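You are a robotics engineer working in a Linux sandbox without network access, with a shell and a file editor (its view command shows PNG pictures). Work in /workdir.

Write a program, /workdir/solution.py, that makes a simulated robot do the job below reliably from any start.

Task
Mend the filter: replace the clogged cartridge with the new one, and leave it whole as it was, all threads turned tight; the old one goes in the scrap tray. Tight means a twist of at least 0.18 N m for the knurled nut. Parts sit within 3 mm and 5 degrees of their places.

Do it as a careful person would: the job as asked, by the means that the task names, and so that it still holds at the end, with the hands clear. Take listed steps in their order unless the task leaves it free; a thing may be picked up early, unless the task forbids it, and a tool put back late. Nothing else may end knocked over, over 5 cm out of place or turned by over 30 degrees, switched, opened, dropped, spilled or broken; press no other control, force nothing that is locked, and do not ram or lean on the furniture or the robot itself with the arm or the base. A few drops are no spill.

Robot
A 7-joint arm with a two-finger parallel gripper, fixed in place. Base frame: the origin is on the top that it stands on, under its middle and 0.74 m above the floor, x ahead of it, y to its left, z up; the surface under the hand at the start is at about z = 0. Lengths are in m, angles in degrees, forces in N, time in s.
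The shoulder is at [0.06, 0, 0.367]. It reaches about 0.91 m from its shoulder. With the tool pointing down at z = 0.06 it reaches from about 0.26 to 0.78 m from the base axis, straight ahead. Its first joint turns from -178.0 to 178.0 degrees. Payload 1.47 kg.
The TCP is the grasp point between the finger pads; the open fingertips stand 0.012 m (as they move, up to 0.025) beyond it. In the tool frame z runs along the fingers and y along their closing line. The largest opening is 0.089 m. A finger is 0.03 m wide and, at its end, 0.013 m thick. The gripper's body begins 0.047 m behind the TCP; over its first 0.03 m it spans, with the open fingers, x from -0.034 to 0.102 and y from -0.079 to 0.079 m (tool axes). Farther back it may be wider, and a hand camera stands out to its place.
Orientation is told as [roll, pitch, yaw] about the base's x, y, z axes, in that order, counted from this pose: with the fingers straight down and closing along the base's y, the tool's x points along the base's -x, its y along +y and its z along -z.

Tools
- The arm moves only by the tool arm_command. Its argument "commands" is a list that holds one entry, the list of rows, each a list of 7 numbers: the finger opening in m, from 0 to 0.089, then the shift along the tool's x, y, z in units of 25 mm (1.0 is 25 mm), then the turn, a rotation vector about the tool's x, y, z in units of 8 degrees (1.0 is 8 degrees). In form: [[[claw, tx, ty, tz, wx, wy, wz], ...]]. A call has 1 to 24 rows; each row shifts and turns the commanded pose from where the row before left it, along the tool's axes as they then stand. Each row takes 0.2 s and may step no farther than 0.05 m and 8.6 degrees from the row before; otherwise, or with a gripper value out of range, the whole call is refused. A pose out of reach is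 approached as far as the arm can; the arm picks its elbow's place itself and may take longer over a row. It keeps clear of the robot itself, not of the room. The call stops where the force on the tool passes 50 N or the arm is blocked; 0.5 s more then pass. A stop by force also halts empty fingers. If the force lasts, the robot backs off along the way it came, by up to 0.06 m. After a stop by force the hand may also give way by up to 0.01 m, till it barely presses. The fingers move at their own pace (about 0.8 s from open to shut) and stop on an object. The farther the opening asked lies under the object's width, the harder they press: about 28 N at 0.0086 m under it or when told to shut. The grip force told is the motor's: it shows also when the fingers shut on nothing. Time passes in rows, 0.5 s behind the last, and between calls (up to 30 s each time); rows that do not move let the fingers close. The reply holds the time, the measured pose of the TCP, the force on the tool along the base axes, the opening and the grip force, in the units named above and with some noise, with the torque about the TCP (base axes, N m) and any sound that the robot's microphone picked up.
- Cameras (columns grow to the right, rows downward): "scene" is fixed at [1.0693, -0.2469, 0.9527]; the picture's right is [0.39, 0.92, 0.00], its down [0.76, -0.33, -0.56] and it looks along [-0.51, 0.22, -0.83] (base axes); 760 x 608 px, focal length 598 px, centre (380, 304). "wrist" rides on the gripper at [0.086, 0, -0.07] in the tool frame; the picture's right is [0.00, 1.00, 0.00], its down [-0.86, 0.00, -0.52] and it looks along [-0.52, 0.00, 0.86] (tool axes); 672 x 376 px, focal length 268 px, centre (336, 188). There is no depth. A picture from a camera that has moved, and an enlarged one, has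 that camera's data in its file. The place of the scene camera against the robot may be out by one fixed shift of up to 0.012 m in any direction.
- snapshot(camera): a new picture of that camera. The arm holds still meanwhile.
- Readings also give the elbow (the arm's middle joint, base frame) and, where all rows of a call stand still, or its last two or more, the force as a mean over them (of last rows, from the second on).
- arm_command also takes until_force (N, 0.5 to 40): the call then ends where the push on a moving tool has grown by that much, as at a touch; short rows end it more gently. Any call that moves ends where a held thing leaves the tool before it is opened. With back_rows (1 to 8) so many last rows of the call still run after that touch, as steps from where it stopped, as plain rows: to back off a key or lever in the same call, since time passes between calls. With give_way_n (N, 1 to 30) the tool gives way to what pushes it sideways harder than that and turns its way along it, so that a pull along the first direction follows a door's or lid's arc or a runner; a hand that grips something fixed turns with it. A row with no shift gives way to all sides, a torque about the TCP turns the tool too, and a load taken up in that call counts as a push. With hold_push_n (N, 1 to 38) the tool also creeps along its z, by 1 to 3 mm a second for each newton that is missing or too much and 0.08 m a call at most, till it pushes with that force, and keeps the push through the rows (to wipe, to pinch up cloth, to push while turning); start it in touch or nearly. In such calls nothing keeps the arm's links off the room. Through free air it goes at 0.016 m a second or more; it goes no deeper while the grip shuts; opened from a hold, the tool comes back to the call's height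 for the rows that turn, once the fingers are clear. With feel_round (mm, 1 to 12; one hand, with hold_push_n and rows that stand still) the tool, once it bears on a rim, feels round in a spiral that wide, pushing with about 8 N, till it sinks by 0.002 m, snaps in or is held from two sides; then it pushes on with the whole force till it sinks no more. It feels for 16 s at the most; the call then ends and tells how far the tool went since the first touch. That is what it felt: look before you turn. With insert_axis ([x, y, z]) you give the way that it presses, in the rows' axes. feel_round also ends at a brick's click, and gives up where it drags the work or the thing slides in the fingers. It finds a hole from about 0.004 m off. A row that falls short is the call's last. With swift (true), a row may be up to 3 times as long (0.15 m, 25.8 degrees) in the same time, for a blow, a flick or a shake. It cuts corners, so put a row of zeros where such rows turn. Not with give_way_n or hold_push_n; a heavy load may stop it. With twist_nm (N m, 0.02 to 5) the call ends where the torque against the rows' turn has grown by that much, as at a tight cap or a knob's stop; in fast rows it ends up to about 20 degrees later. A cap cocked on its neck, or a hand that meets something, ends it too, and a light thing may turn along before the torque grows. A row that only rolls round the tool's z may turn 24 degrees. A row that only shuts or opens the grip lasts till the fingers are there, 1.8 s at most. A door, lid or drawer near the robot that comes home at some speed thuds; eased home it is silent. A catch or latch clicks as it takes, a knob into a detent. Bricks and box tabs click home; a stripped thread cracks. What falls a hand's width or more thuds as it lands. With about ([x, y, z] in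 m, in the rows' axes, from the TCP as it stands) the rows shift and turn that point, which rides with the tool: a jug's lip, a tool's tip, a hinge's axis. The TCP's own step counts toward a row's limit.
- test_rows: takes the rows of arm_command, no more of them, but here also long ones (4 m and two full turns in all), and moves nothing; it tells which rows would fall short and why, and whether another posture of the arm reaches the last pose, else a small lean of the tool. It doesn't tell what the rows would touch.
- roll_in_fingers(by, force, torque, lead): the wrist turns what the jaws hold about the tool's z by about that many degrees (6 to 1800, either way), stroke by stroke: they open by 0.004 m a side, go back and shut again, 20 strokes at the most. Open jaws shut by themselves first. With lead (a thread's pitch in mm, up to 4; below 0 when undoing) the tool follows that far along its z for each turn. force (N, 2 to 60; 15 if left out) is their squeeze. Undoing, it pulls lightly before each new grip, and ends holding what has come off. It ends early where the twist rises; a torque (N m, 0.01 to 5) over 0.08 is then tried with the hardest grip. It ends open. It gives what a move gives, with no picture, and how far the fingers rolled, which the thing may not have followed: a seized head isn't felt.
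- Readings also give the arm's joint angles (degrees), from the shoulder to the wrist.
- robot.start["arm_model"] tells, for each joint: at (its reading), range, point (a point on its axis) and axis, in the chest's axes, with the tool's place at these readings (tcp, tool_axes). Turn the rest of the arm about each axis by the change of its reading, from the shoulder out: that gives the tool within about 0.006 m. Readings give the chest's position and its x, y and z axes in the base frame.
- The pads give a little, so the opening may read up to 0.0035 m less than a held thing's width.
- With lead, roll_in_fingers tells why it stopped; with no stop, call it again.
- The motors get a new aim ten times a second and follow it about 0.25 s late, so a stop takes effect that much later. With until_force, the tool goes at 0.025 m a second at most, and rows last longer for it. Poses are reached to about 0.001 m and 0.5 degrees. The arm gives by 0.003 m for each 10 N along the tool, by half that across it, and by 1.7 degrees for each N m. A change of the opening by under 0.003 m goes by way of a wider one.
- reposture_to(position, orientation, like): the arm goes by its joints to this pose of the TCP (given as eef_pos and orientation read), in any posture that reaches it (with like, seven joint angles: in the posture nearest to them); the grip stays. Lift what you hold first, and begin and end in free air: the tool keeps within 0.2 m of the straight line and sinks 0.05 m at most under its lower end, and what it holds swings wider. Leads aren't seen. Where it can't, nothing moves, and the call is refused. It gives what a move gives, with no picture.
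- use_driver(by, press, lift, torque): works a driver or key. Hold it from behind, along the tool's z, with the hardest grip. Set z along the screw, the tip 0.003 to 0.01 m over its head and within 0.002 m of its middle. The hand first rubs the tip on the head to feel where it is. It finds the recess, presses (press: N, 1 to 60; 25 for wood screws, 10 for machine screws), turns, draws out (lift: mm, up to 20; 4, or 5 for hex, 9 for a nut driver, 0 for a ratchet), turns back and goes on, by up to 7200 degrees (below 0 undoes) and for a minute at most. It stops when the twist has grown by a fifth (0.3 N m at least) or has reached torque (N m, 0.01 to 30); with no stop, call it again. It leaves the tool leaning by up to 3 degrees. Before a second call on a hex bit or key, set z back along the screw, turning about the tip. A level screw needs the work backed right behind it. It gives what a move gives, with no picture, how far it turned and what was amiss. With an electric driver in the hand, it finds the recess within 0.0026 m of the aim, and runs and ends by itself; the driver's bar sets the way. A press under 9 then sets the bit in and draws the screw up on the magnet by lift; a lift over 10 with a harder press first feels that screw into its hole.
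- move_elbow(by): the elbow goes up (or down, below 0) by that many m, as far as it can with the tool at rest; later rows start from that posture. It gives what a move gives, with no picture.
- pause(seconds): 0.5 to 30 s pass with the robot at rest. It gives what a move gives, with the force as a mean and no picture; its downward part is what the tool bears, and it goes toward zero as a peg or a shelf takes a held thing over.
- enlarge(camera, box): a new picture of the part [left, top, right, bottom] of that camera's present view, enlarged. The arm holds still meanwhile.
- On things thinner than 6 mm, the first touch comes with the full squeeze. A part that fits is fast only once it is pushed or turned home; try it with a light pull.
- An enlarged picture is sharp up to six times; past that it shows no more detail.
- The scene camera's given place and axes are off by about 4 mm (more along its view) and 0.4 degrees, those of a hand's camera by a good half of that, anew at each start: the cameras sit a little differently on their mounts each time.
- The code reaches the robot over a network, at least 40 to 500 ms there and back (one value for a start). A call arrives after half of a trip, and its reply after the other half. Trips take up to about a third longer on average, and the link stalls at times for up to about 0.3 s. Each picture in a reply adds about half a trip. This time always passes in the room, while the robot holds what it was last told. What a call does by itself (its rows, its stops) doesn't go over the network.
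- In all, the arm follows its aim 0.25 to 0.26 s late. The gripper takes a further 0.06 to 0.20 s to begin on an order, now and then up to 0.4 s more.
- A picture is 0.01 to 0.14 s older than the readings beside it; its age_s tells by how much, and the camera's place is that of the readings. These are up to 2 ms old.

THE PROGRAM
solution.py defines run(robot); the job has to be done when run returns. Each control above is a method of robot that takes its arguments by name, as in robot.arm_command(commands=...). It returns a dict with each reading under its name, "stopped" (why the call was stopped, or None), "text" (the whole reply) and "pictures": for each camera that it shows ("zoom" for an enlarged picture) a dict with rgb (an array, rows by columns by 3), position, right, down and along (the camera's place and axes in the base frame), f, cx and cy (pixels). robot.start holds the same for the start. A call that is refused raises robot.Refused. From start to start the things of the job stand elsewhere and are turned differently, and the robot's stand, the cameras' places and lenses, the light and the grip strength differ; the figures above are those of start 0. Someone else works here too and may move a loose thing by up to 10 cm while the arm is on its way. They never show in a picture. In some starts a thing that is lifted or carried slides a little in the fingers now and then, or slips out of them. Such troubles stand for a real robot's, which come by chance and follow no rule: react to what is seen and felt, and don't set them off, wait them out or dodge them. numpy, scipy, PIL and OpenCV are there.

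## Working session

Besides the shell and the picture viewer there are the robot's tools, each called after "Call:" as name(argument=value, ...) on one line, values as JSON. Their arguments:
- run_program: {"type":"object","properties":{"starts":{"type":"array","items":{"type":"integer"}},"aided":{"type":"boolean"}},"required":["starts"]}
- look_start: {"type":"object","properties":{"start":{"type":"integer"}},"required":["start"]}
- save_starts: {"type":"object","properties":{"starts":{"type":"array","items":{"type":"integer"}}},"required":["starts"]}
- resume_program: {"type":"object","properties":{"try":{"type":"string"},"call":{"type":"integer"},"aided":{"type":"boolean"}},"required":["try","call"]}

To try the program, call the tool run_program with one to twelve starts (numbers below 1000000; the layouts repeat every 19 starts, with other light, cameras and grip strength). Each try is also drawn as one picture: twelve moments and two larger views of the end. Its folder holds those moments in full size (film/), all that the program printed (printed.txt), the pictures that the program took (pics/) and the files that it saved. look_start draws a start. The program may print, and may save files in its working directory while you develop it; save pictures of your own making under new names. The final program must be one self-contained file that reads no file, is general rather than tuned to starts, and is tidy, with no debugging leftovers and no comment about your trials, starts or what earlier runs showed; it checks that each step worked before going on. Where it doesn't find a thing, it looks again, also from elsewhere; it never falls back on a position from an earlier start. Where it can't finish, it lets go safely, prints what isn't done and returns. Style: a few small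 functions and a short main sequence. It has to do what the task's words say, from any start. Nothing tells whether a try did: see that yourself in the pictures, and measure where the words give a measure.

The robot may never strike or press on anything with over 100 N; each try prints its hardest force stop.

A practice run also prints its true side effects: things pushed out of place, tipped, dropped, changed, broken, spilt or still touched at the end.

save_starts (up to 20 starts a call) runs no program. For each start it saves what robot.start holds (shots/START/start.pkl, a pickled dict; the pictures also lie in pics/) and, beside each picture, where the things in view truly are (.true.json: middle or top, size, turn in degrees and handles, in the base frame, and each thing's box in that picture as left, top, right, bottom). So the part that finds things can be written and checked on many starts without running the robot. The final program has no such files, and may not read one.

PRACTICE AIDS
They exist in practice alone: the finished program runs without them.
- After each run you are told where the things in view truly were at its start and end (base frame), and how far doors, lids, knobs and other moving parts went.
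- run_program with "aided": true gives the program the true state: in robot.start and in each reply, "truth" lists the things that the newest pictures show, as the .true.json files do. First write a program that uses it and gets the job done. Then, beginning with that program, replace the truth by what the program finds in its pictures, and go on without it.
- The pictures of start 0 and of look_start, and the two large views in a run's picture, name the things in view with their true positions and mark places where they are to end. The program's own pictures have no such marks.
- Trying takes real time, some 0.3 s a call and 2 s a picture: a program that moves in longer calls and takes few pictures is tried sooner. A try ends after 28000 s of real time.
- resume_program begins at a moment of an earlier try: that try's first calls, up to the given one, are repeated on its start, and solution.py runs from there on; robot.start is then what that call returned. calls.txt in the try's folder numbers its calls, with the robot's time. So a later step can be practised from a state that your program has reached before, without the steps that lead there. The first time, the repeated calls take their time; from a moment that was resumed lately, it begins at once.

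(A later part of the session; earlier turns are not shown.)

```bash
    """Leave whatever is held on the bench, and take the hand away."""
    try:
        if arm.held:
            park(arm, housing, survey(arm, housing.p))
        arm.open(arm.gap + 0.015)
        arm.rise()
    except (Failure, arm.robot.Refused) as trouble:
        print(f'The hand could not be cleared: {trouble}.')


def run(robot):
    robot = dbg.wrap(robot)  #dbg
    arm, housing = Arm(robot), None
    to_do = ['find the filter', 'take the nuts off', 'take the hood off', 'scrap the old cartridge',
             'put the new cartridge in', 'put the hood on', 'screw the nuts on tight']
    try:
        housing = find_filter(arm)
        to_do.pop(0)
        nuts = [(stud, take_off_nut(arm, housing, stud)) for stud in studs_of(housing)]
        to_do.pop(0)
        hood = take_off_hood(arm, housing)
        to_do.pop(0)
        scrap_old_cartridge(arm, housing)
        to_do.pop(0)
        put_in(arm, housing, CARTRIDGE, cartridge_seat(housing), SPIGOT_TIP + CARTRIDGE.height - CARTRIDGE_SEAT)
        to_do.pop(0)
        put_in(arm, housing, HOOD, housing, STUD_TIP + 0.008 - HOOD_SEAT, hood)
        to_do.pop(0)
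        for stud, parked in nuts:
            put_on_nut(arm, housing, stud, parked)
        arm.glide(raised(arm.pose, 0.1))
        print('The filter is mended.')
    except (Failure, robot.Refused) as trouble:
        dbg.trace()  #dbg
        let_go(arm, housing)
        print(f'Stopped: {trouble}. Not done: {"; ".join(to_do)}.')
EOF
cat > dev/dbg.py <<'EOF'
class dbg:
    f=None; last={}; n=0; robot=None; LADDER=True
    @staticmethod
    def fmt(a):
        if isinstance(a,np.ndarray): return '['+' '.join('%.4g'%round(float(v),4) for v in a.ravel())+']'
        if isinstance(a,(float,np.floating)): return '%.4g'%round(float(a),4)
        return str(a)
    @staticmethod
    def log(*a):
        if dbg.f is None: dbg.f=open('log.txt','w')
        print('%6.1f'%dbg.last.get('time',0),*map(dbg.fmt,a),file=dbg.f,flush=True)
    @staticmethod
    def event(*a):
        dbg.log('!!',*a); print('%.0f'%dbg.last.get('time',0),*map(dbg.fmt,a))
    @staticmethod
    def trace():
        import traceback; dbg.log(traceback.format_exc())
    @staticmethod
    def wrap(robot):
        class W:
            start=robot.start; Refused=robot.Refused
            def __getattr__(s,k):
                def call(**kw):
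                    r=getattr(robot,k)(**kw)
                    if 'time' in r and 'eef_pos' in r: dbg.last=r
                    if 'truth' in r and r.get('pictures'): dbg.T=r['truth']
                    snd=[l for l in r['text'].split('\n') if any(w in l.lower() for w in ('sound','thud','crack','click','heard'))]
                    if snd: dbg.log('SOUND',snd)
                    if r['stopped'] and 'asked' not in r['stopped'] and 'thread' not in r['stopped']: dbg.log('stop:',r['stopped'][:90],r.get('eef_pos'),r.get('ft_force'))
                    return r
                return call
        dbg.robot=robot; dbg.aided='truth' in robot.start
        return W()
    @staticmethod
    def truth(tag,name,arm):
        if not dbg.aided: return dbg.log(tag,name,'tcp',arm.pose.p)
        T=dbg.robot.snapshot(camera='wrist')['truth']
        dbg.log(tag,name,'tcp',arm.pose.p,'true',[(t['name'][:3],t['centre'],t['yaw'],t['tilt']) for t in T if name in t['name']])
    @staticmethod
    def fit(v,part,guess,pose,share,silhouette,edges):
        pts,nrm=silhouette(part,pose,v.p); P=pose.p+pts@pose.R.T
        goal,ac,ok=edges(v,v.colour[part.colour],P,nrm@pose.R.T,max(2,.0012*v.scale(pose.p)))
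        im=(v.rgb*(.6+.4*v.free[...,None])).astype('u1').copy()
        for q in v.project(P): cv2.circle(im,tuple(int(x) for x in np.rint(q*8).clip(-9999,9999)),12,(0,255,0),-1,cv2.LINE_AA,3)
        for q in goal[ok]: cv2.circle(im,tuple(int(x) for x in np.rint(q*8).clip(-9999,9999)),12,(255,0,255),-1,cv2.LINE_AA,3)
        dbg.n+=1; cv2.imwrite('fit%03d_%s.jpg'%(dbg.n,part.name),im[...,::-1])
        dbg.log('  fit%03d'%dbg.n,part.name,(pose.p-guess.p)*1000,'share',share)
    @staticmethod
    def bench(b,spot,hand,cell_of):
        im=np.zeros((*b.bare.shape,3),'u1')+60; im[b.bare]=(150,220,150); im[b.tall]=(120,40,120)
        for q in [spot,*hand]: i,j=cell_of(q); cv2.circle(im,(int(j),int(i)),1,(0,0,255),-1)
        dbg.n+=1; cv2.imwrite('fit%03d_map.jpg'%dbg.n,im[::-1,260:])
    @staticmethod
    def ladder(arm,stud,over_nut):
        if not (dbg.LADDER and dbg.aided): return
        for t in (.3,.35,.45,.6):
            over_nut(arm,stud,70); why=arm.roll(60,torque=t); dbg.log('ladder',t,why,dbg.last.get('fingers rolled')); dbg.truth('   after','nut',arm)
EOF
cat > dev/build.py <<'EOF'
import sys,re
src=open('/workdir/dev/src.py').read()
if sys.argv[1]=='dbg': out=src.replace('import dbg  #dbg\n',open('/workdir/dev/dbg.py').read())
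else: out=''.join(l for l in src.splitlines(True) if not l.rstrip().endswith('#dbg'))
open('/workdir/solution.py','w').write(out); compile(out,'s','exec'); print(len(out.splitlines()),'lines')
EOF
python3 dev/build.py dbg; python3 - <<'EOF'
import sys; sys.path.insert(0,'/workdir')
from solution import *
for t in (0,50,-170):
    for l in (0,12):
        P=grasp_of(CARTRIDGE,facing(np.array([.4,.3]),.07,t),l); c=polar(P); Q=from_polar(c); print(np.round(c,3),abs(Q.p-P.p).max()<1e-9,abs(Q.R-P.R).max()<1e-9,turn_of(facing(np.array([.4,.3]),.07,t)), np.round(P.R[:,2],2))
print(Pose(grasp_of(NUT, Pose(np.zeros(3), DOWN)).p * -1, DOWN), compose(inverse(grasp_of(NUT,Pose(np.zeros(3),np.eye(3)))),Pose(np.zeros(3),np.eye(3))))
EOF
```

```text
905 lines
[41.424  0.453  0.075  0.     0.     0.     0.   ] True True 0.0 [ 0.  0. -1.]
[41.424  0.45   0.075 -0.    12.     0.    -0.   ] True True 0.0 [ 0.16  0.14 -0.98]
[41.424  0.453  0.075  0.     0.     0.    50.   ] True True 50.0 [ 0.  0. -1.]
[41.12   0.451  0.075 -9.233  7.665  0.    50.303] True True 50.0 [-0.01  0.21 -0.98]
[ 4.1424e+01  4.5300e-01  7.5000e-02  0.0000e+00  0.0000e+00  0.0000e+00
 -1.7000e+02] True True -170.0 [ 0.  0. -1.]
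[ 4.14920e+01  4.57000e-01  7.50000e-02  2.07000e+00 -1.18200e+01
  0.00000e+00 -1.70068e+02] True True -170.0 [-0.13 -0.16 -0.98]
Pose(p=array([-0.   , -0.   ,  0.012]), R=array([[-1.,  0.,  0.],
       [ 0.,  1.,  0.],
       [ 0.,  0., -1.]])) Pose(p=array([0.   , 0.   , 0.012]), R=array([[-1.,  0.,  0.],
       [ 0.,  1.,  0.],
       [ 0.,  0., -1.]]))
```

```bash
cd /workdir && ls && ls dev runs && wc -l dev/src.py && sed -n 1,330p dev/src.py
```

```text
dev
pics
runs
shots
solution.py
start0
dev:
build.py
d13.py
dbg.py
draw.py
lib0.py
mont.py
pio.py
src.py
t1.py
t2.py
t3.py
t4.py
t5.py
t6.py
t7.py
t8.py
v0.py
vis.py

runs:
002_start0
003_start0
004_start0
005_start0
006_start0
007_start0
008_start0
009_start0
010_start0
011_start0
011_start14
011_start9
012_start9
013_start0
013_start1
013_start12
013_start13
013_start14
013_start15
013_start16
013_start17
013_start2
013_start3
013_start4
013_start5
014_start0
014_start1
014_start2
014_start3
014_start4
014_start9
015_start0
015_start2
015_start4
015_start9
016_start0
849 dev/src.py
"""Swap the cartridge of the bench filter: nuts off, hood off, old one out, new one in, hood on, nuts tight.

Lengths are in m, angles in degrees. A part's pose is the middle of its top face and its axes: z is up,
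and the fingers close along y.
"""
from collections import namedtuple

import cv2
import numpy as np
from scipy.ndimage import map_coordinates
from scipy.optimize import least_squares
from scipy.spatial.transform import Rotation

Pose = namedtuple('Pose', 'p R')
Rim = namedtuple('Rim', 'points normals top bottom')
Part = namedtuple('Part', 'name colour contrast rims yaws height width grasp')
Bench = namedtuple('Bench', 'views bare tall')

UP = np.array([0.0, 0.0, 1.0])
DOWN = np.diag([-1.0, 1.0, -1.0])
SHOULDER = np.array([0.06, 0.0])
WIDE_OPEN = 0.089
CELL = 0.003
GRID = np.stack(np.meshgrid(*[np.arange(-0.96, 0.96, CELL)] * 2), -1)
HAND = np.array([(x, y, 0) for x in (-0.034, 0, 0.034) for y in (-0.079, -0.05, 0.05, 0.079)]
                + [(x, y, 0) for x in (-0.034, 0.05, 0.08, 0.102) for y in (-0.025, 0, 0.025)])
TURNS = np.arange(-100, 101, 10)
TRIES = 4
import dbg  #dbg


class Failure(Exception):
    """A step did not work."""


class Slipped(Failure):
    """The held part left the fingers."""


# ---------------------------------------------------------------- geometry

def about(axis, angle):
    return Rotation.from_euler(axis, angle, degrees=True).as_matrix()


def turned(vector):
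    return Rotation.from_rotvec(vector, degrees=True).as_matrix()


def turn_vector(R):
    return Rotation.from_matrix(R).as_rotvec(degrees=True)


def wrap(angle, period=360):
    return (angle + period / 2) % period - period / 2


def heading(v):
    return np.degrees(np.arctan2(v[..., 1], v[..., 0]))


def distance(a, b):
    return np.linalg.norm(a[..., :2] - b[..., :2], axis=-1)


def at_height(xy, z):
    return np.concatenate([xy[..., :2], np.full_like(xy[..., :1], z)], -1)


def raised(pose, by):
    return Pose(pose.p + by * UP, pose.R)


def compose(a, b):
    return Pose(a.p + a.R @ b.p, a.R @ b.R)


def inverse(pose):
    return Pose(-pose.p @ pose.R, pose.R.T)


def facing(xy, z, turn=0):
    """An upright pose; at turn 0 the wrist is in the middle of its range, with the camera outward."""
    return Pose(at_height(xy, z), about('z', heading(xy[:2] - SHOULDER) + 180 + turn))


def turn_of(pose):
    return wrap(heading(pose.R[:, 0]) - heading(pose.p[:2] - SHOULDER) - 180)


def lean_at(xy):
    """How far the fingers have to point outward for the arm to reach this place."""
    radius = distance(xy, SHOULDER)
    return 260 * (radius - np.clip(radius, 0.22, 0.695))


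# ---------------------------------------------------------------- the parts

def circle(radius, top, bottom):
    a = np.radians(np.arange(2.5, 360, 5))
    normals = np.c_[np.cos(a), np.sin(a), 0 * a]
    return Rim(radius * normals, normals, top, bottom)


def oblong(half_x, half_y, top, bottom):
    sides = [(np.array(normal), out, t) for normal, out, half in
             (((1, 0, 0), half_x, half_y), ((-1, 0, 0), half_x, half_y),
              ((0, 1, 0), half_y, half_x), ((0, -1, 0), half_y, half_x))
             for t in np.linspace(0.001 - half, half - 0.001, int(half / 0.0012))]
    return Rim(np.array([n * out + np.cross(UP, n) * t for n, out, t in sides]),
               np.array([n for n, _, _ in sides], float), top, bottom)


def merged(a, b):
    """Two overlapping rims without the stretches that lie inside the other."""
    def outside(rim, other):
        keep = ((rim.points[:, None] - other.points) * other.normals).sum(2).max(1) > 0.002
        return rim._replace(points=rim.points[keep], normals=rim.normals[keep])
    return [outside(a, b), outside(b, a)]


NUT = Part('nut', 'brass', 0.06, [circle(0.0136, -0.0005, -0.01)], [0], 0.016, 0.028, 0.012)
CARTRIDGE = Part('cartridge', 'dark', 0.3, [circle(0.0249, 0, -0.008), circle(0.0249, np.nan, -0.07)],
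                 [0], 0.07, 0.05, 0.005)
HOOD = Part('hood', 'dark', 0.3, merged(circle(0.0384, 0, -0.0087), oblong(0.0139, 0.078, 0, -0.008)),
            range(0, 180, 6), 0.095, 0.026, 0.029)
TRAY_SIZE = (0.12, 0.15)
TRAY_FLOOR = 0.004
STUD_OFFSET = 0.064
STUD_TIP = 0.145
SPIGOT_TIP = 0.042
CARTRIDGE_SEAT = 0.1
HOOD_SEAT = 0.125
NUT_SEAT = HOOD_SEAT + NUT.height
THREAD_LENGTH = 0.006
PITCH = 0.001
TIGHT = 0.3


def studs_of(housing):
    """Where the tops of the two nuts belong."""
    return [at_height(housing.p + side * STUD_OFFSET * housing.R[:, 1], NUT_SEAT) for side in (1, -1)]


def grasp_of(part, pose, lean=0):
    """The tool's pose that holds the part."""
    R = pose.R @ about('y', lean) @ DOWN
    return Pose(pose.p + (part.grasp - 0.015) * pose.R[:, 2] - 0.015 * R[:, 2], R)


# ---------------------------------------------------------------- pictures

class View:
    """One picture: its camera, its colour channels, and the pixels that the hand leaves free."""

    def __init__(self, picture, white=None, mount=np.zeros(6)):
        rgb = picture['rgb'].astype('f4')
        self.rgb = picture['rgb']  #dbg
        if white is None:
            middle = rgb[:len(rgb) * 2 // 3, rgb.shape[1] // 3:-rgb.shape[1] // 3]
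            white = np.median(middle[middle.sum(2) >= np.percentile(middle.sum(2), 65)], 0)
        r, g, b = (rgb / white / 3).transpose(2, 0, 1)
        total = r + g + b + 0.05
        self.white = white
        self.colour = dict(dark=-np.log(total), brass=np.clip((g - b) / total, 0, 0.2),
                           red=(r - 2 * g + b) / total, blue=(b - r) / total)
        self.free = np.ones(total.shape, 'u1')
        self.f = picture['f']
        self.centre = np.array([picture['cx'], picture['cy']]) - 0.5
        axes = np.array([picture['right'], picture['down'], picture['along']]).T
        self.told = Pose(np.array(picture['position']), turned(turn_vector(axes)))
        self.remount(mount)

    def remount(self, mount):
        self.p, self.R = compose(self.told, Pose(mount[:3], turned(mount[3:])))
        return self

    def project(self, points):
        d = (points - self.p) @ self.R
        return self.centre + self.f * d[..., :2] / np.maximum(d[..., 2:], 1e-4)

    def scale(self, point):
        return self.f / np.linalg.norm(point - self.p)

    def hide(self, points):
        cv2.fillConvexPoly(self.free, cv2.convexHull(np.clip(self.project(points), -3e4, 3e4).astype('i4')), 0)

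    def plan(self, image, z):
        """The image as seen from above on the level z; NaN where the picture does not show it."""
        uv = self.project(at_height(GRID, z)).astype('f4')
        image = np.where(self.free, image, np.nan).astype('f4')
        return cv2.remap(image, uv, None, cv2.INTER_LINEAR, borderValue=np.nan)

    def surfaces(self):
        """Which pixels show plain bench top, and which show something low: floor, tray, hose or nut."""
        dark, brass, red, blue = (cv2.GaussianBlur(image, (0, 0), 1) for image in self.colour.values())
        tinted = (brass > 0.025) | (red > 0.06) | (blue > 0.12)
        return ~tinted & (dark < 0.9) & (np.hypot(*np.gradient(dark)) < 0.035), tinted


def cell_of(xy):
    i = np.clip(np.rint((xy[..., :2] - GRID[0, 0]) / CELL).astype(int), 0, len(GRID) - 1)
    return i[..., 1], i[..., 0]


def mean_plan(views, colour, z):
    plans = np.array([view.plan(view.colour[colour], z) for view in views])
    seen = np.isfinite(plans).sum(0)
    return np.nansum(plans, 0) / np.where(seen, seen, np.nan)


def search(views, part, z, where=True, count=6):
    """Likely poses of the part with its top on the level z, best first: most of its outline has to stand out."""
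    plan = mean_plan(views, part.colour, z)
    marked = (plan > np.nanmedian(plan) + part.contrast).astype('u1')
    spots = GRID[where & (cv2.dilate(marked, np.ones((9, 9))) > 0)]
    points, normals = (np.concatenate([rim[i][::4] for rim in part.rims]) for i in (0, 1))
    scores = np.zeros((len(part.yaws), len(spots)))
    for score, yaw in zip(scores, part.yaws):
        inner, outer = (plan[cell_of(spots[:, None] + (points + normals * d) @ about('z', yaw).T[:, :2])]
                        for d in (-0.005, 0.005))
        score[:] = np.sort(np.nan_to_num(inner - outer), 1)[:, len(points) // 8:len(points) // 2].mean(1)
    found = []
    while len(found) < count and scores.max(initial=0) > part.contrast:
        k, i = np.unravel_index(scores.argmax(), scores.shape)
        found.append(Pose(at_height(spots[i], z), about('z', part.yaws[k])))
        dbg.log('  search', part.name, spots[i], part.yaws[k], scores[k, i])  #dbg
        scores[:, distance(spots, spots[i]) < 0.022] = 0
    return found


def silhouette(part, pose, eye):
    """Points and normals of the part's outline as seen from the eye, in the part's own axes."""
    eye = (eye - pose.p) @ pose.R
    points = np.concatenate([
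        rim.points + np.where(((eye - rim.points) * rim.normals).sum(1) > 0, rim.bottom, rim.top)[:, None] * UP
        for rim in part.rims])
    shown = np.isfinite(points[:, 2])
    return points[shown], np.concatenate([rim.normals for rim in part.rims])[shown]


def edges(view, image, points, normals, reach):
    """The steepest fall of the image across each point of an outline: its pixel, direction and validity."""
    uv = view.project(points)
    along = view.project(points + 1e-4 * np.cross(UP, normals)) - uv
    across = along[:, ::-1] * [-1, 1] / np.linalg.norm(along, axis=1)[:, None]
    steps = np.linspace(-reach, reach, 41)
    u, v = (uv[:, None] + across[:, None] * steps[:, None]).transpose(2, 0, 1)
    image = np.where(view.free, cv2.GaussianBlur(image, (0, 0), max(0.7, reach / 12)), np.nan)
    fall = np.nan_to_num(-np.gradient(map_coordinates(image, [v, u], order=1, cval=np.nan), axis=1))
    k = fall[:, 1:-1].argmax(1) + 1
    a, b, c = (fall[np.arange(len(k)), k + d] for d in (-1, 0, 1))
    shift = steps[k] + (steps[1] - steps[0]) * 0.5 * (a - c) / np.minimum(a - 2 * b + c, -1e-9)
    return uv + across * shift[:, None], across, (b > a) & (b > c) & (b > 0.2 * np.percentile(b, 75))


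def fit(view, part, guess, spread, reach=0.007):
    """Move the part's outline onto the picture's edges; gives the pose and the share of the outline that fits.

    spread is how far the pose may stray from the guess: three shifts and three turns in the part's axes.
    """
    def placed(x):
        return compose(guess, Pose(x[:3], turned(x[3:])))

    def miss(x):
        p, R = placed(x)
        return ((view.project(p + points @ R.T) - goal) * across).sum(1) / scale

    x, spread, scale = np.zeros(6), np.maximum(spread, 1e-6), view.scale(guess.p)
    for width in (reach, reach / 2, 0.002, 0.0012):
        p, R = pose = placed(x)
        points, normals = silhouette(part, pose, view.p)
        goal, across, valid = edges(view, view.colour[part.colour], p + points @ R.T, normals @ R.T,
                                    max(2, width * scale))
        x = least_squares(lambda x: np.r_[np.arcsinh(miss(x)[valid] * 3 / width), x / spread], x, x_scale=spread).x
    return placed(x), np.mean(valid & (abs(miss(x)) < max(0.0006, 0.6 / scale)))


def best_fit(view, part, guesses, spread):
    pose, share = max((fit(view, part, guess, spread) for guess in guesses), key=lambda found: found[1])
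    dbg.fit(view, part, guesses[0], pose, share, silhouette, edges)  #dbg
    return pose, share


# ---------------------------------------------------------------- the arm

def polar(tool):
    """The tool's pose as azimuth, radius, height, tilt and turn of the wrist."""
    azimuth = heading(tool.p[:2] - SHOULDER)
    R = about('z', -azimuth - 180) @ tool.R @ DOWN
    tilt = np.degrees(np.cross(UP, R[:, 2]) / np.sinc(np.arccos(min(1, R[2, 2])) / np.pi))
    return np.array([azimuth, distance(tool.p, SHOULDER), tool.p[2], *tilt, heading((turned(-tilt) @ R)[:, 0])])


def from_polar(c):
    round_base = about('z', c[0])
    return Pose(at_height(SHOULDER, c[2]) + round_base[:, 0] * c[1],
                round_base @ about('z', 180) @ turned(c[3:6]) @ about('z', c[6]) @ DOWN)


class Arm:
    """The robot's moves, grip and hand camera."""

    def __init__(self, robot):
        self.robot = robot
        self.read(robot.start)
        self.claw, self.held = WIDE_OPEN, None
        self.white, self.mount = None, np.zeros(6)
        self.camera = View(robot.start['pictures']['wrist'])
        self.eye = compose(inverse(self.pose), self.camera.told)

    def read(self, reply):
        self.pose = Pose(np.array(reply['eef_pos']), about('xyz', reply['orientation']) @ DOWN)
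        self.gap, self.wrist = reply['finger_gap'], reply['joint angles'][6]
        return reply['stopped']

    def send(self, steps, **options):
        """Run rows; tells whether they were stopped."""
        stopped = self.read(self.robot.arm_command(commands=[[[self.claw, *step] for step in steps]], **options))
        if self.held and self.gap < self.held.width / 2:
            part, self.held = self.held, None
            dbg.event('SLIPPED', part.name, self.pose.p)  #dbg
            raise Slipped(f'the {part.name} slipped out of the fingers')
        return bool(stopped)

    def steps_to(self, goal, stride):
        """Rows that lead round the base to the goal and keep the wrist within its range."""
        a, b = polar(self.pose), polar(goal)
        a[6] = wrap(a[6] + self.wrist) - self.wrist
        if abs(wrap(b[6] - a[6])) < 20:
```

```bash
cd /workdir && sed -n 330,900p dev/src.py
```

```text
        if abs(wrap(b[6] - a[6])) < 20:
            b[6] = a[6] + wrap(b[6] - a[6])
        d = b - a
        length = np.linalg.norm([np.radians(d[0]) * max(a[1], b[1]), d[1], d[2]])
        angle = abs(d[0]) + abs(d[6]) + np.linalg.norm(d[3:6])
        poses = [from_polar(c) for c in np.linspace(a, b, 2 + int(max(length / stride, angle / 8.4)))]
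        steps = [compose(inverse(before), after) for before, after in zip(poses, poses[1:])]
        return [[*(p / 0.025).tolist(), *(turn_vector(R) / 8).tolist()] for p, R in steps] + [[0] * 6] * 2

    def move(self, goal, stride=0.035, **options):
        """Go to the goal; tells whether something stopped the tool on the way."""
        for _ in range(3):
            steps = self.steps_to(goal, stride)
            if any(self.send(steps[i:i + 24], **options) for i in range(0, len(steps), 24)):
                return True
            if np.linalg.norm(self.pose.p - goal.p) < 0.005:
                return False
            dbg.log('short', goal.p, self.pose.p)  #dbg
        raise Failure('the arm does not get to its goal')

    def glide(self, goal, stride=0.035, **options):
        if self.move(goal, stride, **options):
            dbg.event('MET', goal.p, self.pose.p, options)  #dbg
            raise Failure('the hand met something on its way')

    def settle(self, goal):
        for _ in range(4):
            p, R = compose(inverse(self.pose), goal)
            if np.linalg.norm(p) < 0.0005 and np.linalg.norm(turn_vector(R)) < 0.4:
                break
            self.glide(compose(self.pose, Pose(0.8 * p, turned(0.8 * turn_vector(R)))), until_force=8)

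    def safe_height(self):
        return 0.17 + (self.held.height + self.held.grasp if self.held else 0.03)

    def rise(self):
        if self.pose.p[2] < self.safe_height() - 0.003:
            self.glide(Pose(at_height(self.pose.p, self.safe_height()), self.pose.R), 0.015)

    def travel(self, goal):
        """Go over everything on the bench to above the goal."""
        self.rise()
        self.glide(Pose(at_height(goal.p, max(goal.p[2], self.safe_height())), goal.R))

    def lower(self, goal):
        self.glide(goal, 0.005, until_force=6)

    def touch_down(self, goal, force=4):
        """Sink slowly till something bears the tool; tells how far above the goal that is."""
        self.move(Pose(goal.p - 0.005 * UP, goal.R), 0.0015, until_force=force)
        return self.pose.p[2] - goal.p[2]

    def open(self, width):
        self.claw, self.held = min(width, WIDE_OPEN), None
        self.send([[0] * 6])

    def grip(self, part):
        self.claw = 0.0
        self.send([[0] * 6])
        if abs(self.gap - part.width) > 0.004:
            dbg.event('BADGRIP', part.name, self.gap)  #dbg
            self.open(part.width + 0.025)
            raise Failure(f'the fingers did not get the {part.name}')
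        self.held = part

    def roll(self, by, **options):
        """Roll what is between the fingers along its thread; tells why that stopped, if it did."""
        stopped = self.read(self.robot.roll_in_fingers(
            by=float(by), force=60, lead=float(np.sign(by) * PITCH * 1000), **options))
        self.held = NUT if abs(self.gap - NUT.width) < 0.004 else None
        self.claw = 0.0 if self.held else NUT.width + 0.013
        return stopped or ''

    def look(self, point=None, size=None):
        """A picture of the hand camera, enlarged round the point if one is given, with the fingers masked."""
        if point is None:
            picture = self.robot.snapshot(camera='wrist')['pictures']['wrist']
        else:
            self.camera.p, self.camera.R = compose(self.pose, self.eye)
            middle, half = self.camera.project(point), size * self.camera.scale(point)
            box = np.clip([middle - half, middle + half], 0, self.camera.free.shape[::-1])
            picture = self.robot.enlarge(camera='wrist', box=box.ravel().tolist())['pictures']['zoom']
        view = View(picture, self.white, self.mount)
        inner, tip = self.gap / 2, np.interp(self.gap, [0.04, WIDE_OPEN], [0.027, 0.015])
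        for side in (-1, 1):
            finger = [(x, side * y, z) for x in (-0.018, 0.018)
                      for y, z in ((inner, tip), (inner + 0.017, tip), (inner, -0.02), (0.083, -0.045))]
            view.hide(self.pose.p + finger @ self.pose.R.T)
        return view

    def look_past(self):
        """A whole picture of the hand camera, with the held part masked too."""
        view = self.look()
        if self.held:
            outline = np.concatenate([rim.points + 0.008 * rim.normals for rim in self.held.rims])
            top = self.pose.p - self.held.grasp * UP + outline @ (self.pose.R @ DOWN).T
            view.hide(np.r_[top + 0.005 * UP, top - (self.held.height + 0.012) * UP])
        return view


# ---------------------------------------------------------------- the bench

def clear_of(mask):
    return cv2.distanceTransform((~mask).astype('u1'), cv2.DIST_L2, 5) * CELL


def patches_of(mask, shrink, grow):
    return clear_of(clear_of(~mask) > shrink) <= grow


def survey(arm, centre):
    """Look round from above the centre: the pictures, the bare bench top, and what may be tall."""
    views, bare, low = [], False, False
    for turn in (85, 0, -85) if arm.wrist < 0 else (-85, 0, 85):
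        p, R = facing(centre, 0.36, turn)
        arm.travel(Pose(p, R @ DOWN))
        views.append(arm.look_past())
        if arm.white is None:
            arm.white = views[0].white
    for view in views:
        plain, tinted = (view.plan(mask, 0) > 0.9 for mask in view.surfaces())
        patches = cv2.connectedComponents(plain.astype('u1'), connectivity=4)[1]
        bare = bare | patches_of(plain & np.isin(patches, patches[distance(GRID, centre) < 0.11]), 0.02, 0.02)
        low = low | patches_of(tinted, 0.004, 0.016)
    return Bench(views, bare, ~(bare | low))


def lookouts(centre):
    """The centre, then places round it from which to look again."""
    radial = facing(centre, 0).R[:2, :2]
    for shift in ((0, 0), (0.18, 0), (-0.18, 0), (0, 0.1), (0, -0.1)):
        arm_out = centre[:2] + radial @ shift - SHOULDER
        yield SHOULDER + arm_out * np.clip(np.linalg.norm(arm_out), 0.28, 0.65) / np.linalg.norm(arm_out)


def hand_room(tall, housing, spots, turn):
    """How far the hand keeps from tall things when it comes down on each of the spots."""
    for point in (housing.p, *studs_of(housing)):
        tall = tall | (distance(GRID, point) < 0.02)
    room = clear_of(tall)
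    yaws = heading(spots - SHOULDER) + 180 + np.asarray(turn)[:, None]
    hands = np.einsum('nij,hj->nhi', about('z', yaws.reshape(-1, 1)) @ DOWN, HAND)[..., :2]
    return room[cell_of(spots[:, None] + hands.reshape(*yaws.shape, -1, 2))].min(-1)


def free_spot(bench, housing, part):
    """A pose on the bare bench near the filter where the part can be put and the hand has room."""
    need = 0.052 if part is HOOD else 0.036
    bare, radius = clear_of(~bench.bare), distance(GRID, SHOULDER)
    spots = GRID[::3, ::3][((bare > need) & (radius > 0.26) & (radius < 0.68))[::3, ::3]]
    if not len(spots):
        raise Failure(f'there is no bare place for the {part.name}')
    room = hand_room(bench.tall, housing, spots, TURNS)
    score = (np.minimum(room, 0.04) + 0.4 * np.minimum(bare[cell_of(spots)], need + 0.03)
             - 0.05 * distance(spots, housing.p) - 3e-5 * abs(TURNS)[:, None])
    k, i = np.unravel_index(score.argmax(), score.shape)
    dbg.log('spot', part.name, spots[i], 'turn', TURNS[k], 'room', room[k, i], 'bare', bare[cell_of(spots[i])])  #dbg
    dbg.bench(bench, spots[i], spots[i] + (HAND @ (facing(spots[i], 0, TURNS[k]).R @ DOWN).T)[:, :2], cell_of)  #dbg
    if room[k, i] < 0.012:
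        raise Failure(f'there is no room to put the {part.name} down')
    return facing(spots[i], part.height, TURNS[k])


def roomiest_turn(bench, housing, part, xy):
    """The turn of the wrist that leaves the hand and its fingers most room round a part on the bench."""
    itself = distance(GRID, xy) < part.width / 2 + 0.02
    room = hand_room(bench.tall & ~itself, housing, xy[None, :2], TURNS)[:, 0]
    tips = np.array([[xy + side * (part.width / 2 + 0.018) * facing(xy, 0, turn).R[:, 1] for side in (-1, 1)]
                     for turn in TURNS])
    fingers = clear_of(~(bench.bare | itself))[cell_of(tips)].min(1)
    return TURNS[np.argmax(np.minimum(room, 0.04) + np.minimum(fingers, 0.02) - 3e-5 * abs(TURNS))]


def find_tray(views):
    """The middle of the red tray and the directions of its sides, or None."""
    red = (mean_plan(views, 'red', 0.02) > 0.1).astype('u1')
    for outline in cv2.findContours(cv2.morphologyEx(red, cv2.MORPH_OPEN, np.ones((3, 3))),
                                    cv2.RETR_EXTERNAL, cv2.CHAIN_APPROX_NONE)[0]:
        middle, size, yaw = cv2.minAreaRect(outline)
        dbg.log('  tray?', GRID[0, 0] + CELL * np.array(middle), np.sort(size) * CELL)  #dbg
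        if abs(np.sort(size) * CELL - TRAY_SIZE).max() < 0.03:
            return Pose(at_height(GRID[0, 0] + CELL * np.array(middle), TRAY_FLOOR), about('z', yaw))


def share_of(view, mask, point, radius):
    """How much of what the view shows of a disc round the point lies in the mask."""
    shown = view.plan(mask, point[2])[distance(GRID, point) < radius]
    return np.nansum(shown) / max(1, np.isfinite(shown).sum())


# ---------------------------------------------------------------- finding the filter

def nut_pair(views):
    """The pose of the hood between two nuts that stand as far apart as the studs, or None."""
    nuts = [pose.p for pose in search(views, NUT, NUT_SEAT - 0.002, distance(GRID, SHOULDER) < 0.78)]
    for i, a in enumerate(nuts):
        for b in nuts[:i]:
            if abs(distance(a, b) - 2 * STUD_OFFSET) < 0.012:
                return Pose(at_height((a + b) / 2, HOOD_SEAT), about('z', heading(a - b) + 90))


def calibrate(arm, rough):
    """Measure the nuts from several sides: gives the hood's pose and corrects the hand camera's mount."""
    def housing(x):
        return compose(rough, Pose(at_height(x, 0), about('z', x[2])))

    def miss(x):
        studs = studs_of(housing(x))
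        return np.concatenate([(view.remount(x[3:]).project(studs[k]) - uv) / view.scale(studs[k])
                               for view, k, uv in sights])

    sights = []
    for turn in (100, 45, -45, -100) if arm.wrist < 0 else (-100, -45, 45, 100):
        p, R = facing(rough.p, arm.safe_height(), turn)
        arm.travel(Pose(p, R @ DOWN))
        for k, stud in enumerate(studs_of(rough)):
            view = arm.look(stud, 0.024)
            nut, share = best_fit(view, NUT, [Pose(stud, np.eye(3))], [0.006, 0.006, 0, 0, 0, 0])
            if share > 0.55:
                sights.append((view, k, view.project(nut.p)))
    if len(sights) < 6:
        return None
    spread = np.array([0.01, 0.01, 5, 0.003, 0.003, 0.003, 0.25, 0.25, 0.25])
    x = least_squares(lambda x: np.r_[np.arcsinh(miss(x) / 0.0003), x / spread], np.zeros(9), x_scale=spread).x
    dbg.log('calib', housing(x).p, heading(housing(x).R[:, 1]), 'mount', x[3:6] * 1000, x[6:], 'rms', miss(x).std() * 1000, len(sights))  #dbg
    if np.median(abs(miss(x))) > 0.0005:
        return None
    arm.mount = x[3:]
    return housing(x)


def find_filter(arm):
    """The pose of the hood on the filter, turned the way that suits the wrist best."""
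    scene = View(arm.robot.start['pictures']['scene'])
    rough = nut_pair([scene])
    in_view = scene.p - scene.R[:, 2] * scene.p[2] / scene.R[2, 2]
    for centre in [*([rough.p] if rough else []), *lookouts(in_view)]:
        arm.white = None
        rough = nut_pair(survey(arm, centre).views)
        housing = rough and calibrate(arm, rough)
        if housing:
            turn = turn_of(housing)
            return facing(housing.p, HOOD_SEAT, wrap(turn, 180))
    raise Failure('the filter with its two nuts is not to be seen')


# ---------------------------------------------------------------- handling parts

def pick(arm, part, pose, lean=0):
    """Come down on the part, grip it and lift it clear."""
    grasp = grasp_of(part, pose, lean)
    arm.lower(raised(grasp, part.grasp * -1 + 0.055 if part is HOOD else 0.03))
    arm.settle(Pose(at_height(grasp.p, arm.pose.p[2]), grasp.R))
    arm.lower(grasp)
    arm.settle(grasp)
    arm.grip(part)
    arm.glide(raised(arm.pose, 0.035), 0.004, until_force=15)
    arm.rise()
    dbg.truth('picked', part.name, arm)  #dbg


def fetch(arm, housing, part, last=None):
    """Find the part on the bench, wherever it is now, and pick it up."""
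    off_filter = (distance(GRID, housing.p) > 0.06) & (distance(GRID, SHOULDER) < 0.83)
    for centre in [housing.p, *lookouts(housing.p)]:
        arm.open(WIDE_OPEN)
        bench = survey(arm, centre)
        where = off_filter & (clear_of(bench.bare) < 0.04)
        if part is CARTRIDGE:
            tray = find_tray(bench.views)
            where &= distance(GRID, tray.p) > 0.07 if tray else True
        found = search(bench.views, part, part.height, where, 3)
        if last:
            found.sort(key=lambda pose: distance(pose.p, last.p))
        for pose in found:
            try:
                return approach(arm, housing, part, pose, bench, last)
            except Slipped:
                break
            except Failure as trouble:
                dbg.event('FETCH', part.name, trouble)  #dbg
                arm.open(part.width + 0.025)
    raise Failure(f'the {part.name} is not to be found or gripped')


def approach(arm, housing, part, pose, bench, last):
    """Look at the part from close by, and pick it up if it is there."""
    lean = lean_at(pose.p)
    if part is HOOD:
        turn = turn_of(last) + wrap(turn_of(pose) - turn_of(last), 180)
        turn = turn if abs(turn) < 130 else wrap(turn, 180)
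    else:
        turn = 0 if lean else roomiest_turn(bench, housing, part, pose.p)
    pose = facing(pose.p, pose.p[2], turn)
    hover = raised(grasp_of(part, pose, lean), 0.06)
    arm.travel(hover)
    arm.lower(hover)
    view = arm.look(pose.p, 0.065 if part is not NUT else 0.028)
    pose, share = best_fit(view, part, [pose], [0.006, 0.006, 0, 0, 0, 5 * (part is HOOD)])
    if share < 0.6:
        raise Failure(f'the {part.name} is not where it was seen')
    arm.open(part.width + 0.025)
    pick(arm, part, pose, lean)


def set_down(arm, housing, bench, choose, surface):
    """Carry the held part to the place that choose finds, see that it is still free, and leave it there."""
    part = arm.held
    for centre in lookouts(housing.p):
        pose = choose(bench)
        if pose:
            grasp = grasp_of(part, pose, lean_at(pose.p))
            arm.travel(grasp)
            view = arm.look_past()
            free = share_of(view, surface(view), pose.p - part.height * UP, 0.034)
            dbg.log('landing', part.name, free)  #dbg
            if (free > 0.85 and not arm.move(raised(grasp, 0.022), 0.005, until_force=4)
                    and arm.touch_down(grasp) < 0.02):
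                dbg.log('set down', part.name, arm.pose.p[2] - grasp.p[2])  #dbg
                arm.open(part.width + 0.025)
                arm.rise()
                dbg.truth('put', part.name, arm)  #dbg
                return pose
            dbg.event('LANDING', part.name, free, arm.pose.p[2] - grasp.p[2])  #dbg
        bench = survey(arm, centre)
    raise Failure(f'no place was found for the {part.name}')


def park(arm, housing, bench):
    part = arm.held
    return set_down(arm, housing, bench, lambda bench: free_spot(bench, housing, part),
                    lambda view: view.surfaces()[0])


def measure_hold(arm, hold):
    """The held part's pose in the tool's axes, as the hand camera sees it; hold is what it was last."""
    part, guess = arm.held, compose(arm.pose, hold)
    view = arm.look(guess.p - 0.2 * part.height * UP, {'nut': 0.028, 'cartridge': 0.05, 'hood': 0.065}[part.name])
    pose, share = best_fit(view, part, [raised(guess, -slide) for slide in (0, 0.005, 0.01)],
                           [0.003, 0.001, 0.004, 0.5, 2, 1 * (part is HOOD)])
    dbg.log('hold', part.name, compose(inverse(arm.pose), pose).p * 1000, turn_vector(compose(inverse(arm.pose), pose).R @ DOWN), share)  #dbg
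    dbg.truth('   in hand', part.name, arm)  #dbg
    return compose(inverse(arm.pose), pose) if share > 0.3 else hold


def insert(arm, seat, depth):
    """Lower the held part to its seat, over a stud or spigot that it meets at this depth above it."""
    part = arm.held
    hold = Pose(grasp_of(part, Pose(np.zeros(3), DOWN)).p * -1, DOWN)
    hold = Pose(hold.p, arm.pose.R.T @ about('z', heading(arm.pose.R[:, 1]) - 90))
    arm.travel(compose(seat, inverse(hold)))
    hold = measure_hold(arm, hold)
    for _ in range(TRIES):
        arm.lower(raised(compose(seat, inverse(hold)), depth + 0.008))
        hold = measure_hold(arm, hold)
        goal = compose(seat, inverse(hold))
        arm.settle(raised(goal, depth + 0.004))
        left = arm.touch_down(goal, 5)
        dbg.log('touch', part.name, left * 1000, (arm.pose.p - goal.p)[:2] * 1000)  #dbg
        if left > depth - 0.005:
            arm.send([[0] * 6] * 5, hold_push_n=5, feel_round=4, insert_axis=(-UP @ arm.pose.R).tolist())
            left = arm.pose.p[2] - goal.p[2]
            dbg.log('feel', part.name, left * 1000, (arm.pose.p - goal.p)[:2] * 1000)  #dbg
        if 0.003 < left < depth - 0.003:
            left = arm.touch_down(Pose(at_height(arm.pose.p, goal.p[2]), arm.pose.R), 10)
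            dbg.log('push', part.name, left * 1000, (arm.pose.p - goal.p)[:2] * 1000)  #dbg
        dbg.truth('   seated?', part.name, arm)  #dbg
        if left < 0.004:
            return arm.open(part.width + 0.016)
        dbg.event('INSERT', part.name, left)  #dbg
        arm.glide(Pose(at_height(arm.pose.p, goal.p[2] + depth + 0.008), arm.pose.R), 0.004)
    raise Failure(f'the {part.name} does not go to its seat')


def height_over(arm, part, seat, levels=(0,)):
    """How far the part stands above its seat, as seen from where the hand is; None if it is not there."""
    view = arm.look(seat.p, 0.028 if part is NUT else 0.065)
    play = {'nut': 0.0001, 'cartridge': 0.001, 'hood': 0.0003}[part.name]
    pose, share = best_fit(view, part, [raised(seat, level) for level in levels], [play, play, 0.005, 0, 0, 0])
    dbg.log('height', part.name, (pose.p - seat.p) * 1000, share)  #dbg
    return pose.p[2] - seat.p[2] if share > 0.45 else None


def over_nut(arm, stud, turn):
    """Put the open fingers round the nut on this stud; tells how far the nut stands above its seat."""
    seat = facing(stud, NUT_SEAT, turn)
    hover = raised(grasp_of(NUT, seat), 0.04)
    arm.open(NUT.width + 0.025)
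    if distance(arm.pose.p, stud) > 0.005:
        arm.travel(hover)
    arm.glide(Pose(at_height(arm.pose.p, hover.p[2]), arm.pose.R), 0.01)
    arm.glide(hover)
    height = height_over(arm, NUT, seat, (0, THREAD_LENGTH))
    if height is None:
        raise Failure('there is no nut on the stud')
    arm.open(NUT.width + 0.013)
    grasp = raised(grasp_of(NUT, seat), max(height, 0))
    arm.lower(grasp)
    arm.settle(grasp)
    return height


# ---------------------------------------------------------------- the steps

def take_off_nut(arm, housing, stud):
    arm.open(WIDE_OPEN)
    bench = survey(arm, housing.p)
    for _ in range(3 * TRIES):
        height = over_nut(arm, stud, -70)
        why = arm.roll(-360 * (max(THREAD_LENGTH - height, 0) / PITCH + 1) if height > 0.002 else -1800)
        dbg.log('undo', why, arm.gap, arm.pose.p[2]); dbg.truth('   after', 'nut', arm)  #dbg
        if arm.held and not arm.move(raised(arm.pose, 0.02), 0.004, until_force=10):
            return park(arm, housing, bench)
    raise Failure('the nut does not come off')


def take_off_hood(arm, housing):
    arm.open(WIDE_OPEN)
    bench = survey(arm, housing.p)
    arm.open(HOOD.width + 0.02)
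    arm.travel(grasp_of(HOOD, housing))
    pick(arm, HOOD, housing)
    return park(arm, housing, bench)


def cartridge_seat(housing):
    """Where the cartridge belongs, turned so that the fingers and the camera pass between the studs."""
    return facing(housing.p, CARTRIDGE_SEAT, wrap(turn_of(housing) + 45, 90))


def place_in_tray(bench):
    tray = find_tray(bench.views)
    if tray:
        pose = facing(tray.p, TRAY_FLOOR + CARTRIDGE.height)
        return facing(pose.p + pose.R[:, 0] * np.clip(lean_at(tray.p) / 260, -0.015, 0.015), pose.p[2])


def scrap_old_cartridge(arm, housing):
    arm.open(WIDE_OPEN)
    for centre in lookouts(housing.p):
        bench = survey(arm, centre)
        place = place_in_tray(bench)
        if place:
            break
    else:
        raise Failure('the scrap tray is not to be seen')
    seat, lean = cartridge_seat(housing), lean_at(place.p)
    arm.open(CARTRIDGE.width + 0.022)
    arm.travel(grasp_of(CARTRIDGE, seat, lean))
    pick(arm, CARTRIDGE, seat, lean)
    set_down(arm, housing, bench, place_in_tray, lambda view: view.colour['red'] > 0.08)


def put_in(arm, housing, part, seat, depth, last=None):
    fetch(arm, housing, part, last)
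    insert(arm, seat, depth)
    arm.glide(raised(arm.pose, 0.04), 0.008)
    height = height_over(arm, part, seat)
    dbg.truth('placed', part.name, arm)  #dbg
    if height is None or height > 0.003:
        raise Failure(f'the {part.name} does not sit in its place')


def tighten(arm, stud):
    """Screw the nut down till the twist is reached twice over with the nut on the hood."""
    tight = 0
    for _ in range(3 * TRIES):
        height = over_nut(arm, stud, 70)
        why = arm.roll(min(1800, 360 * max(height, 0) / PITCH + 180), torque=TIGHT)
        dbg.log('tighten', why, dbg.last.get('fingers rolled')); dbg.truth('   after', 'nut', arm)  #dbg
        tight += 'torque' in why and height < 0.001
        if tight:
            dbg.ladder(arm, stud, over_nut)  #dbg
            return arm.rise()
    raise Failure('the nut does not get tight')


def put_on_nut(arm, housing, stud, last):
    start = facing(stud, NUT_SEAT + THREAD_LENGTH)
    put_in(arm, housing, NUT, start, STUD_TIP + NUT.height - start.p[2], last)
    tighten(arm, stud)


def let_go(arm, housing):
    """Leave whatever is held on the bench, and take the hand away."""
    try:
        if arm.held:
            park(arm, housing, survey(arm, housing.p))
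        arm.open(arm.gap + 0.015)
        arm.rise()
    except (Failure, arm.robot.Refused) as trouble:
        print(f'The hand could not be cleared: {trouble}.')


def run(robot):
    robot = dbg.wrap(robot)  #dbg
    arm, housing = Arm(robot), None
    to_do = ['find the filter', 'take the nuts off', 'take the hood off', 'scrap the old cartridge',
             'put the new cartridge in', 'put the hood on', 'screw the nuts on tight']
    try:
        housing = find_filter(arm)
        to_do.pop(0)
        nuts = [(stud, take_off_nut(arm, housing, stud)) for stud in studs_of(housing)]
        to_do.pop(0)
        hood = take_off_hood(arm, housing)
        to_do.pop(0)
        scrap_old_cartridge(arm, housing)
        to_do.pop(0)
        put_in(arm, housing, CARTRIDGE, cartridge_seat(housing), SPIGOT_TIP + CARTRIDGE.height - CARTRIDGE_SEAT)
        to_do.pop(0)
        put_in(arm, housing, HOOD, housing, STUD_TIP + 0.008 - HOOD_SEAT, hood)
        to_do.pop(0)
        for stud, parked in nuts:
            put_on_nut(arm, housing, stud, parked)
        arm.glide(raised(arm.pose, 0.1))
        print('The filter is mended.')
    except (Failure, robot.Refused) as trouble:
        dbg.trace()  #dbg
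        let_go(arm, housing)
        print(f'Stopped: {trouble}. Not done: {"; ".join(to_do)}.')
```

```bash
cd /workdir && cat dev/dbg.py dev/build.py dev/mont.py
```

```text
class dbg:
    f=None; last={}; n=0; robot=None; LADDER=True
    @staticmethod
    def fmt(a):
        if isinstance(a,np.ndarray): return '['+' '.join('%.4g'%round(float(v),4) for v in a.ravel())+']'
        if isinstance(a,(float,np.floating)): return '%.4g'%round(float(a),4)
        return str(a)
    @staticmethod
    def log(*a):
        if dbg.f is None: dbg.f=open('log.txt','w')
        print('%6.1f'%dbg.last.get('time',0),*map(dbg.fmt,a),file=dbg.f,flush=True)
    @staticmethod
    def event(*a):
        dbg.log('!!',*a); print('%.0f'%dbg.last.get('time',0),*map(dbg.fmt,a))
    @staticmethod
    def trace():
        import traceback; dbg.log(traceback.format_exc())
    @staticmethod
    def wrap(robot):
        class W:
            start=robot.start; Refused=robot.Refused
            def __getattr__(s,k):
                def call(**kw):
                    r=getattr(robot,k)(**kw)
                    if 'time' in r and 'eef_pos' in r: dbg.last=r
                    if 'truth' in r and r.get('pictures'): dbg.T=r['truth']
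                    snd=[l for l in r['text'].split('\n') if any(w in l.lower() for w in ('sound','thud','crack','click','heard'))]
                    if snd: dbg.log('SOUND',snd)
                    if r['stopped'] and 'asked' not in r['stopped'] and 'thread' not in r['stopped']: dbg.log('stop:',r['stopped'][:90],r.get('eef_pos'),r.get('ft_force'))
                    return r
                return call
        dbg.robot=robot; dbg.aided='truth' in robot.start
        return W()
    @staticmethod
    def truth(tag,name,arm):
        if not dbg.aided: return dbg.log(tag,name,'tcp',arm.pose.p)
        T=dbg.robot.snapshot(camera='wrist')['truth']
        dbg.log(tag,name,'tcp',arm.pose.p,'true',[(t['name'][:3],t['centre'],t['yaw'],t['tilt']) for t in T if name in t['name']])
    @staticmethod
    def fit(v,part,guess,pose,share,silhouette,edges):
        pts,nrm=silhouette(part,pose,v.p); P=pose.p+pts@pose.R.T
        goal,ac,ok=edges(v,v.colour[part.colour],P,nrm@pose.R.T,max(2,.0012*v.scale(pose.p)))
        im=(v.rgb*(.6+.4*v.free[...,None])).astype('u1').copy()
        for q in v.project(P): cv2.circle(im,tuple(int(x) for x in np.rint(q*8).clip(-9999,9999)),12,(0,255,0),-1,cv2.LINE_AA,3)
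        for q in goal[ok]: cv2.circle(im,tuple(int(x) for x in np.rint(q*8).clip(-9999,9999)),12,(255,0,255),-1,cv2.LINE_AA,3)
        dbg.n+=1; cv2.imwrite('fit%03d_%s.jpg'%(dbg.n,part.name),im[...,::-1])
        dbg.log('  fit%03d'%dbg.n,part.name,(pose.p-guess.p)*1000,'share',share)
    @staticmethod
    def bench(b,spot,hand,cell_of):
        im=np.zeros((*b.bare.shape,3),'u1')+60; im[b.bare]=(150,220,150); im[b.tall]=(120,40,120)
        for q in [spot,*hand]: i,j=cell_of(q); cv2.circle(im,(int(j),int(i)),1,(0,0,255),-1)
        dbg.n+=1; cv2.imwrite('fit%03d_map.jpg'%dbg.n,im[::-1,260:])
    @staticmethod
    def ladder(arm,stud,over_nut):
        if not (dbg.LADDER and dbg.aided): return
        for t in (.3,.35,.45,.6):
            over_nut(arm,stud,70); why=arm.roll(60,torque=t); dbg.log('ladder',t,why,dbg.last.get('fingers rolled')); dbg.truth('   after','nut',arm)
import sys,re
src=open('/workdir/dev/src.py').read()
if sys.argv[1]=='dbg': out=src.replace('import dbg  #dbg\n',open('/workdir/dev/dbg.py').read())
else: out=''.join(l for l in src.splitlines(True) if not l.rstrip().endswith('#dbg'))
open('/workdir/solution.py','w').write(out); compile(out,'s','exec'); print(len(out.splitlines()),'lines')
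import sys,glob
from PIL import Image,ImageDraw
def mont(files,out,cols=3,scale=1.0):
    ims=[Image.open(f).convert('RGB') for f in files]
    w,h=int(max(i.width for i in ims)*scale),int(max(i.height for i in ims)*scale)
    M=Image.new('RGB',(w*cols,h*((len(ims)+cols-1)//cols)))
    for k,(f,i) in enumerate(zip(files,ims)):
        i=i.resize((int(i.width*scale),int(i.height*scale)),Image.LANCZOS); ImageDraw.Draw(i).text((3,3),f.replace('runs/','').replace('pics/',''),fill=(255,255,0))
        M.paste(i,(w*(k%cols),h*(k//cols)))
    M.save(out)
if __name__=='__main__': mont(sys.argv[3:],'/tmp/o.png',int(sys.argv[1]),float(sys.argv[2]))
```

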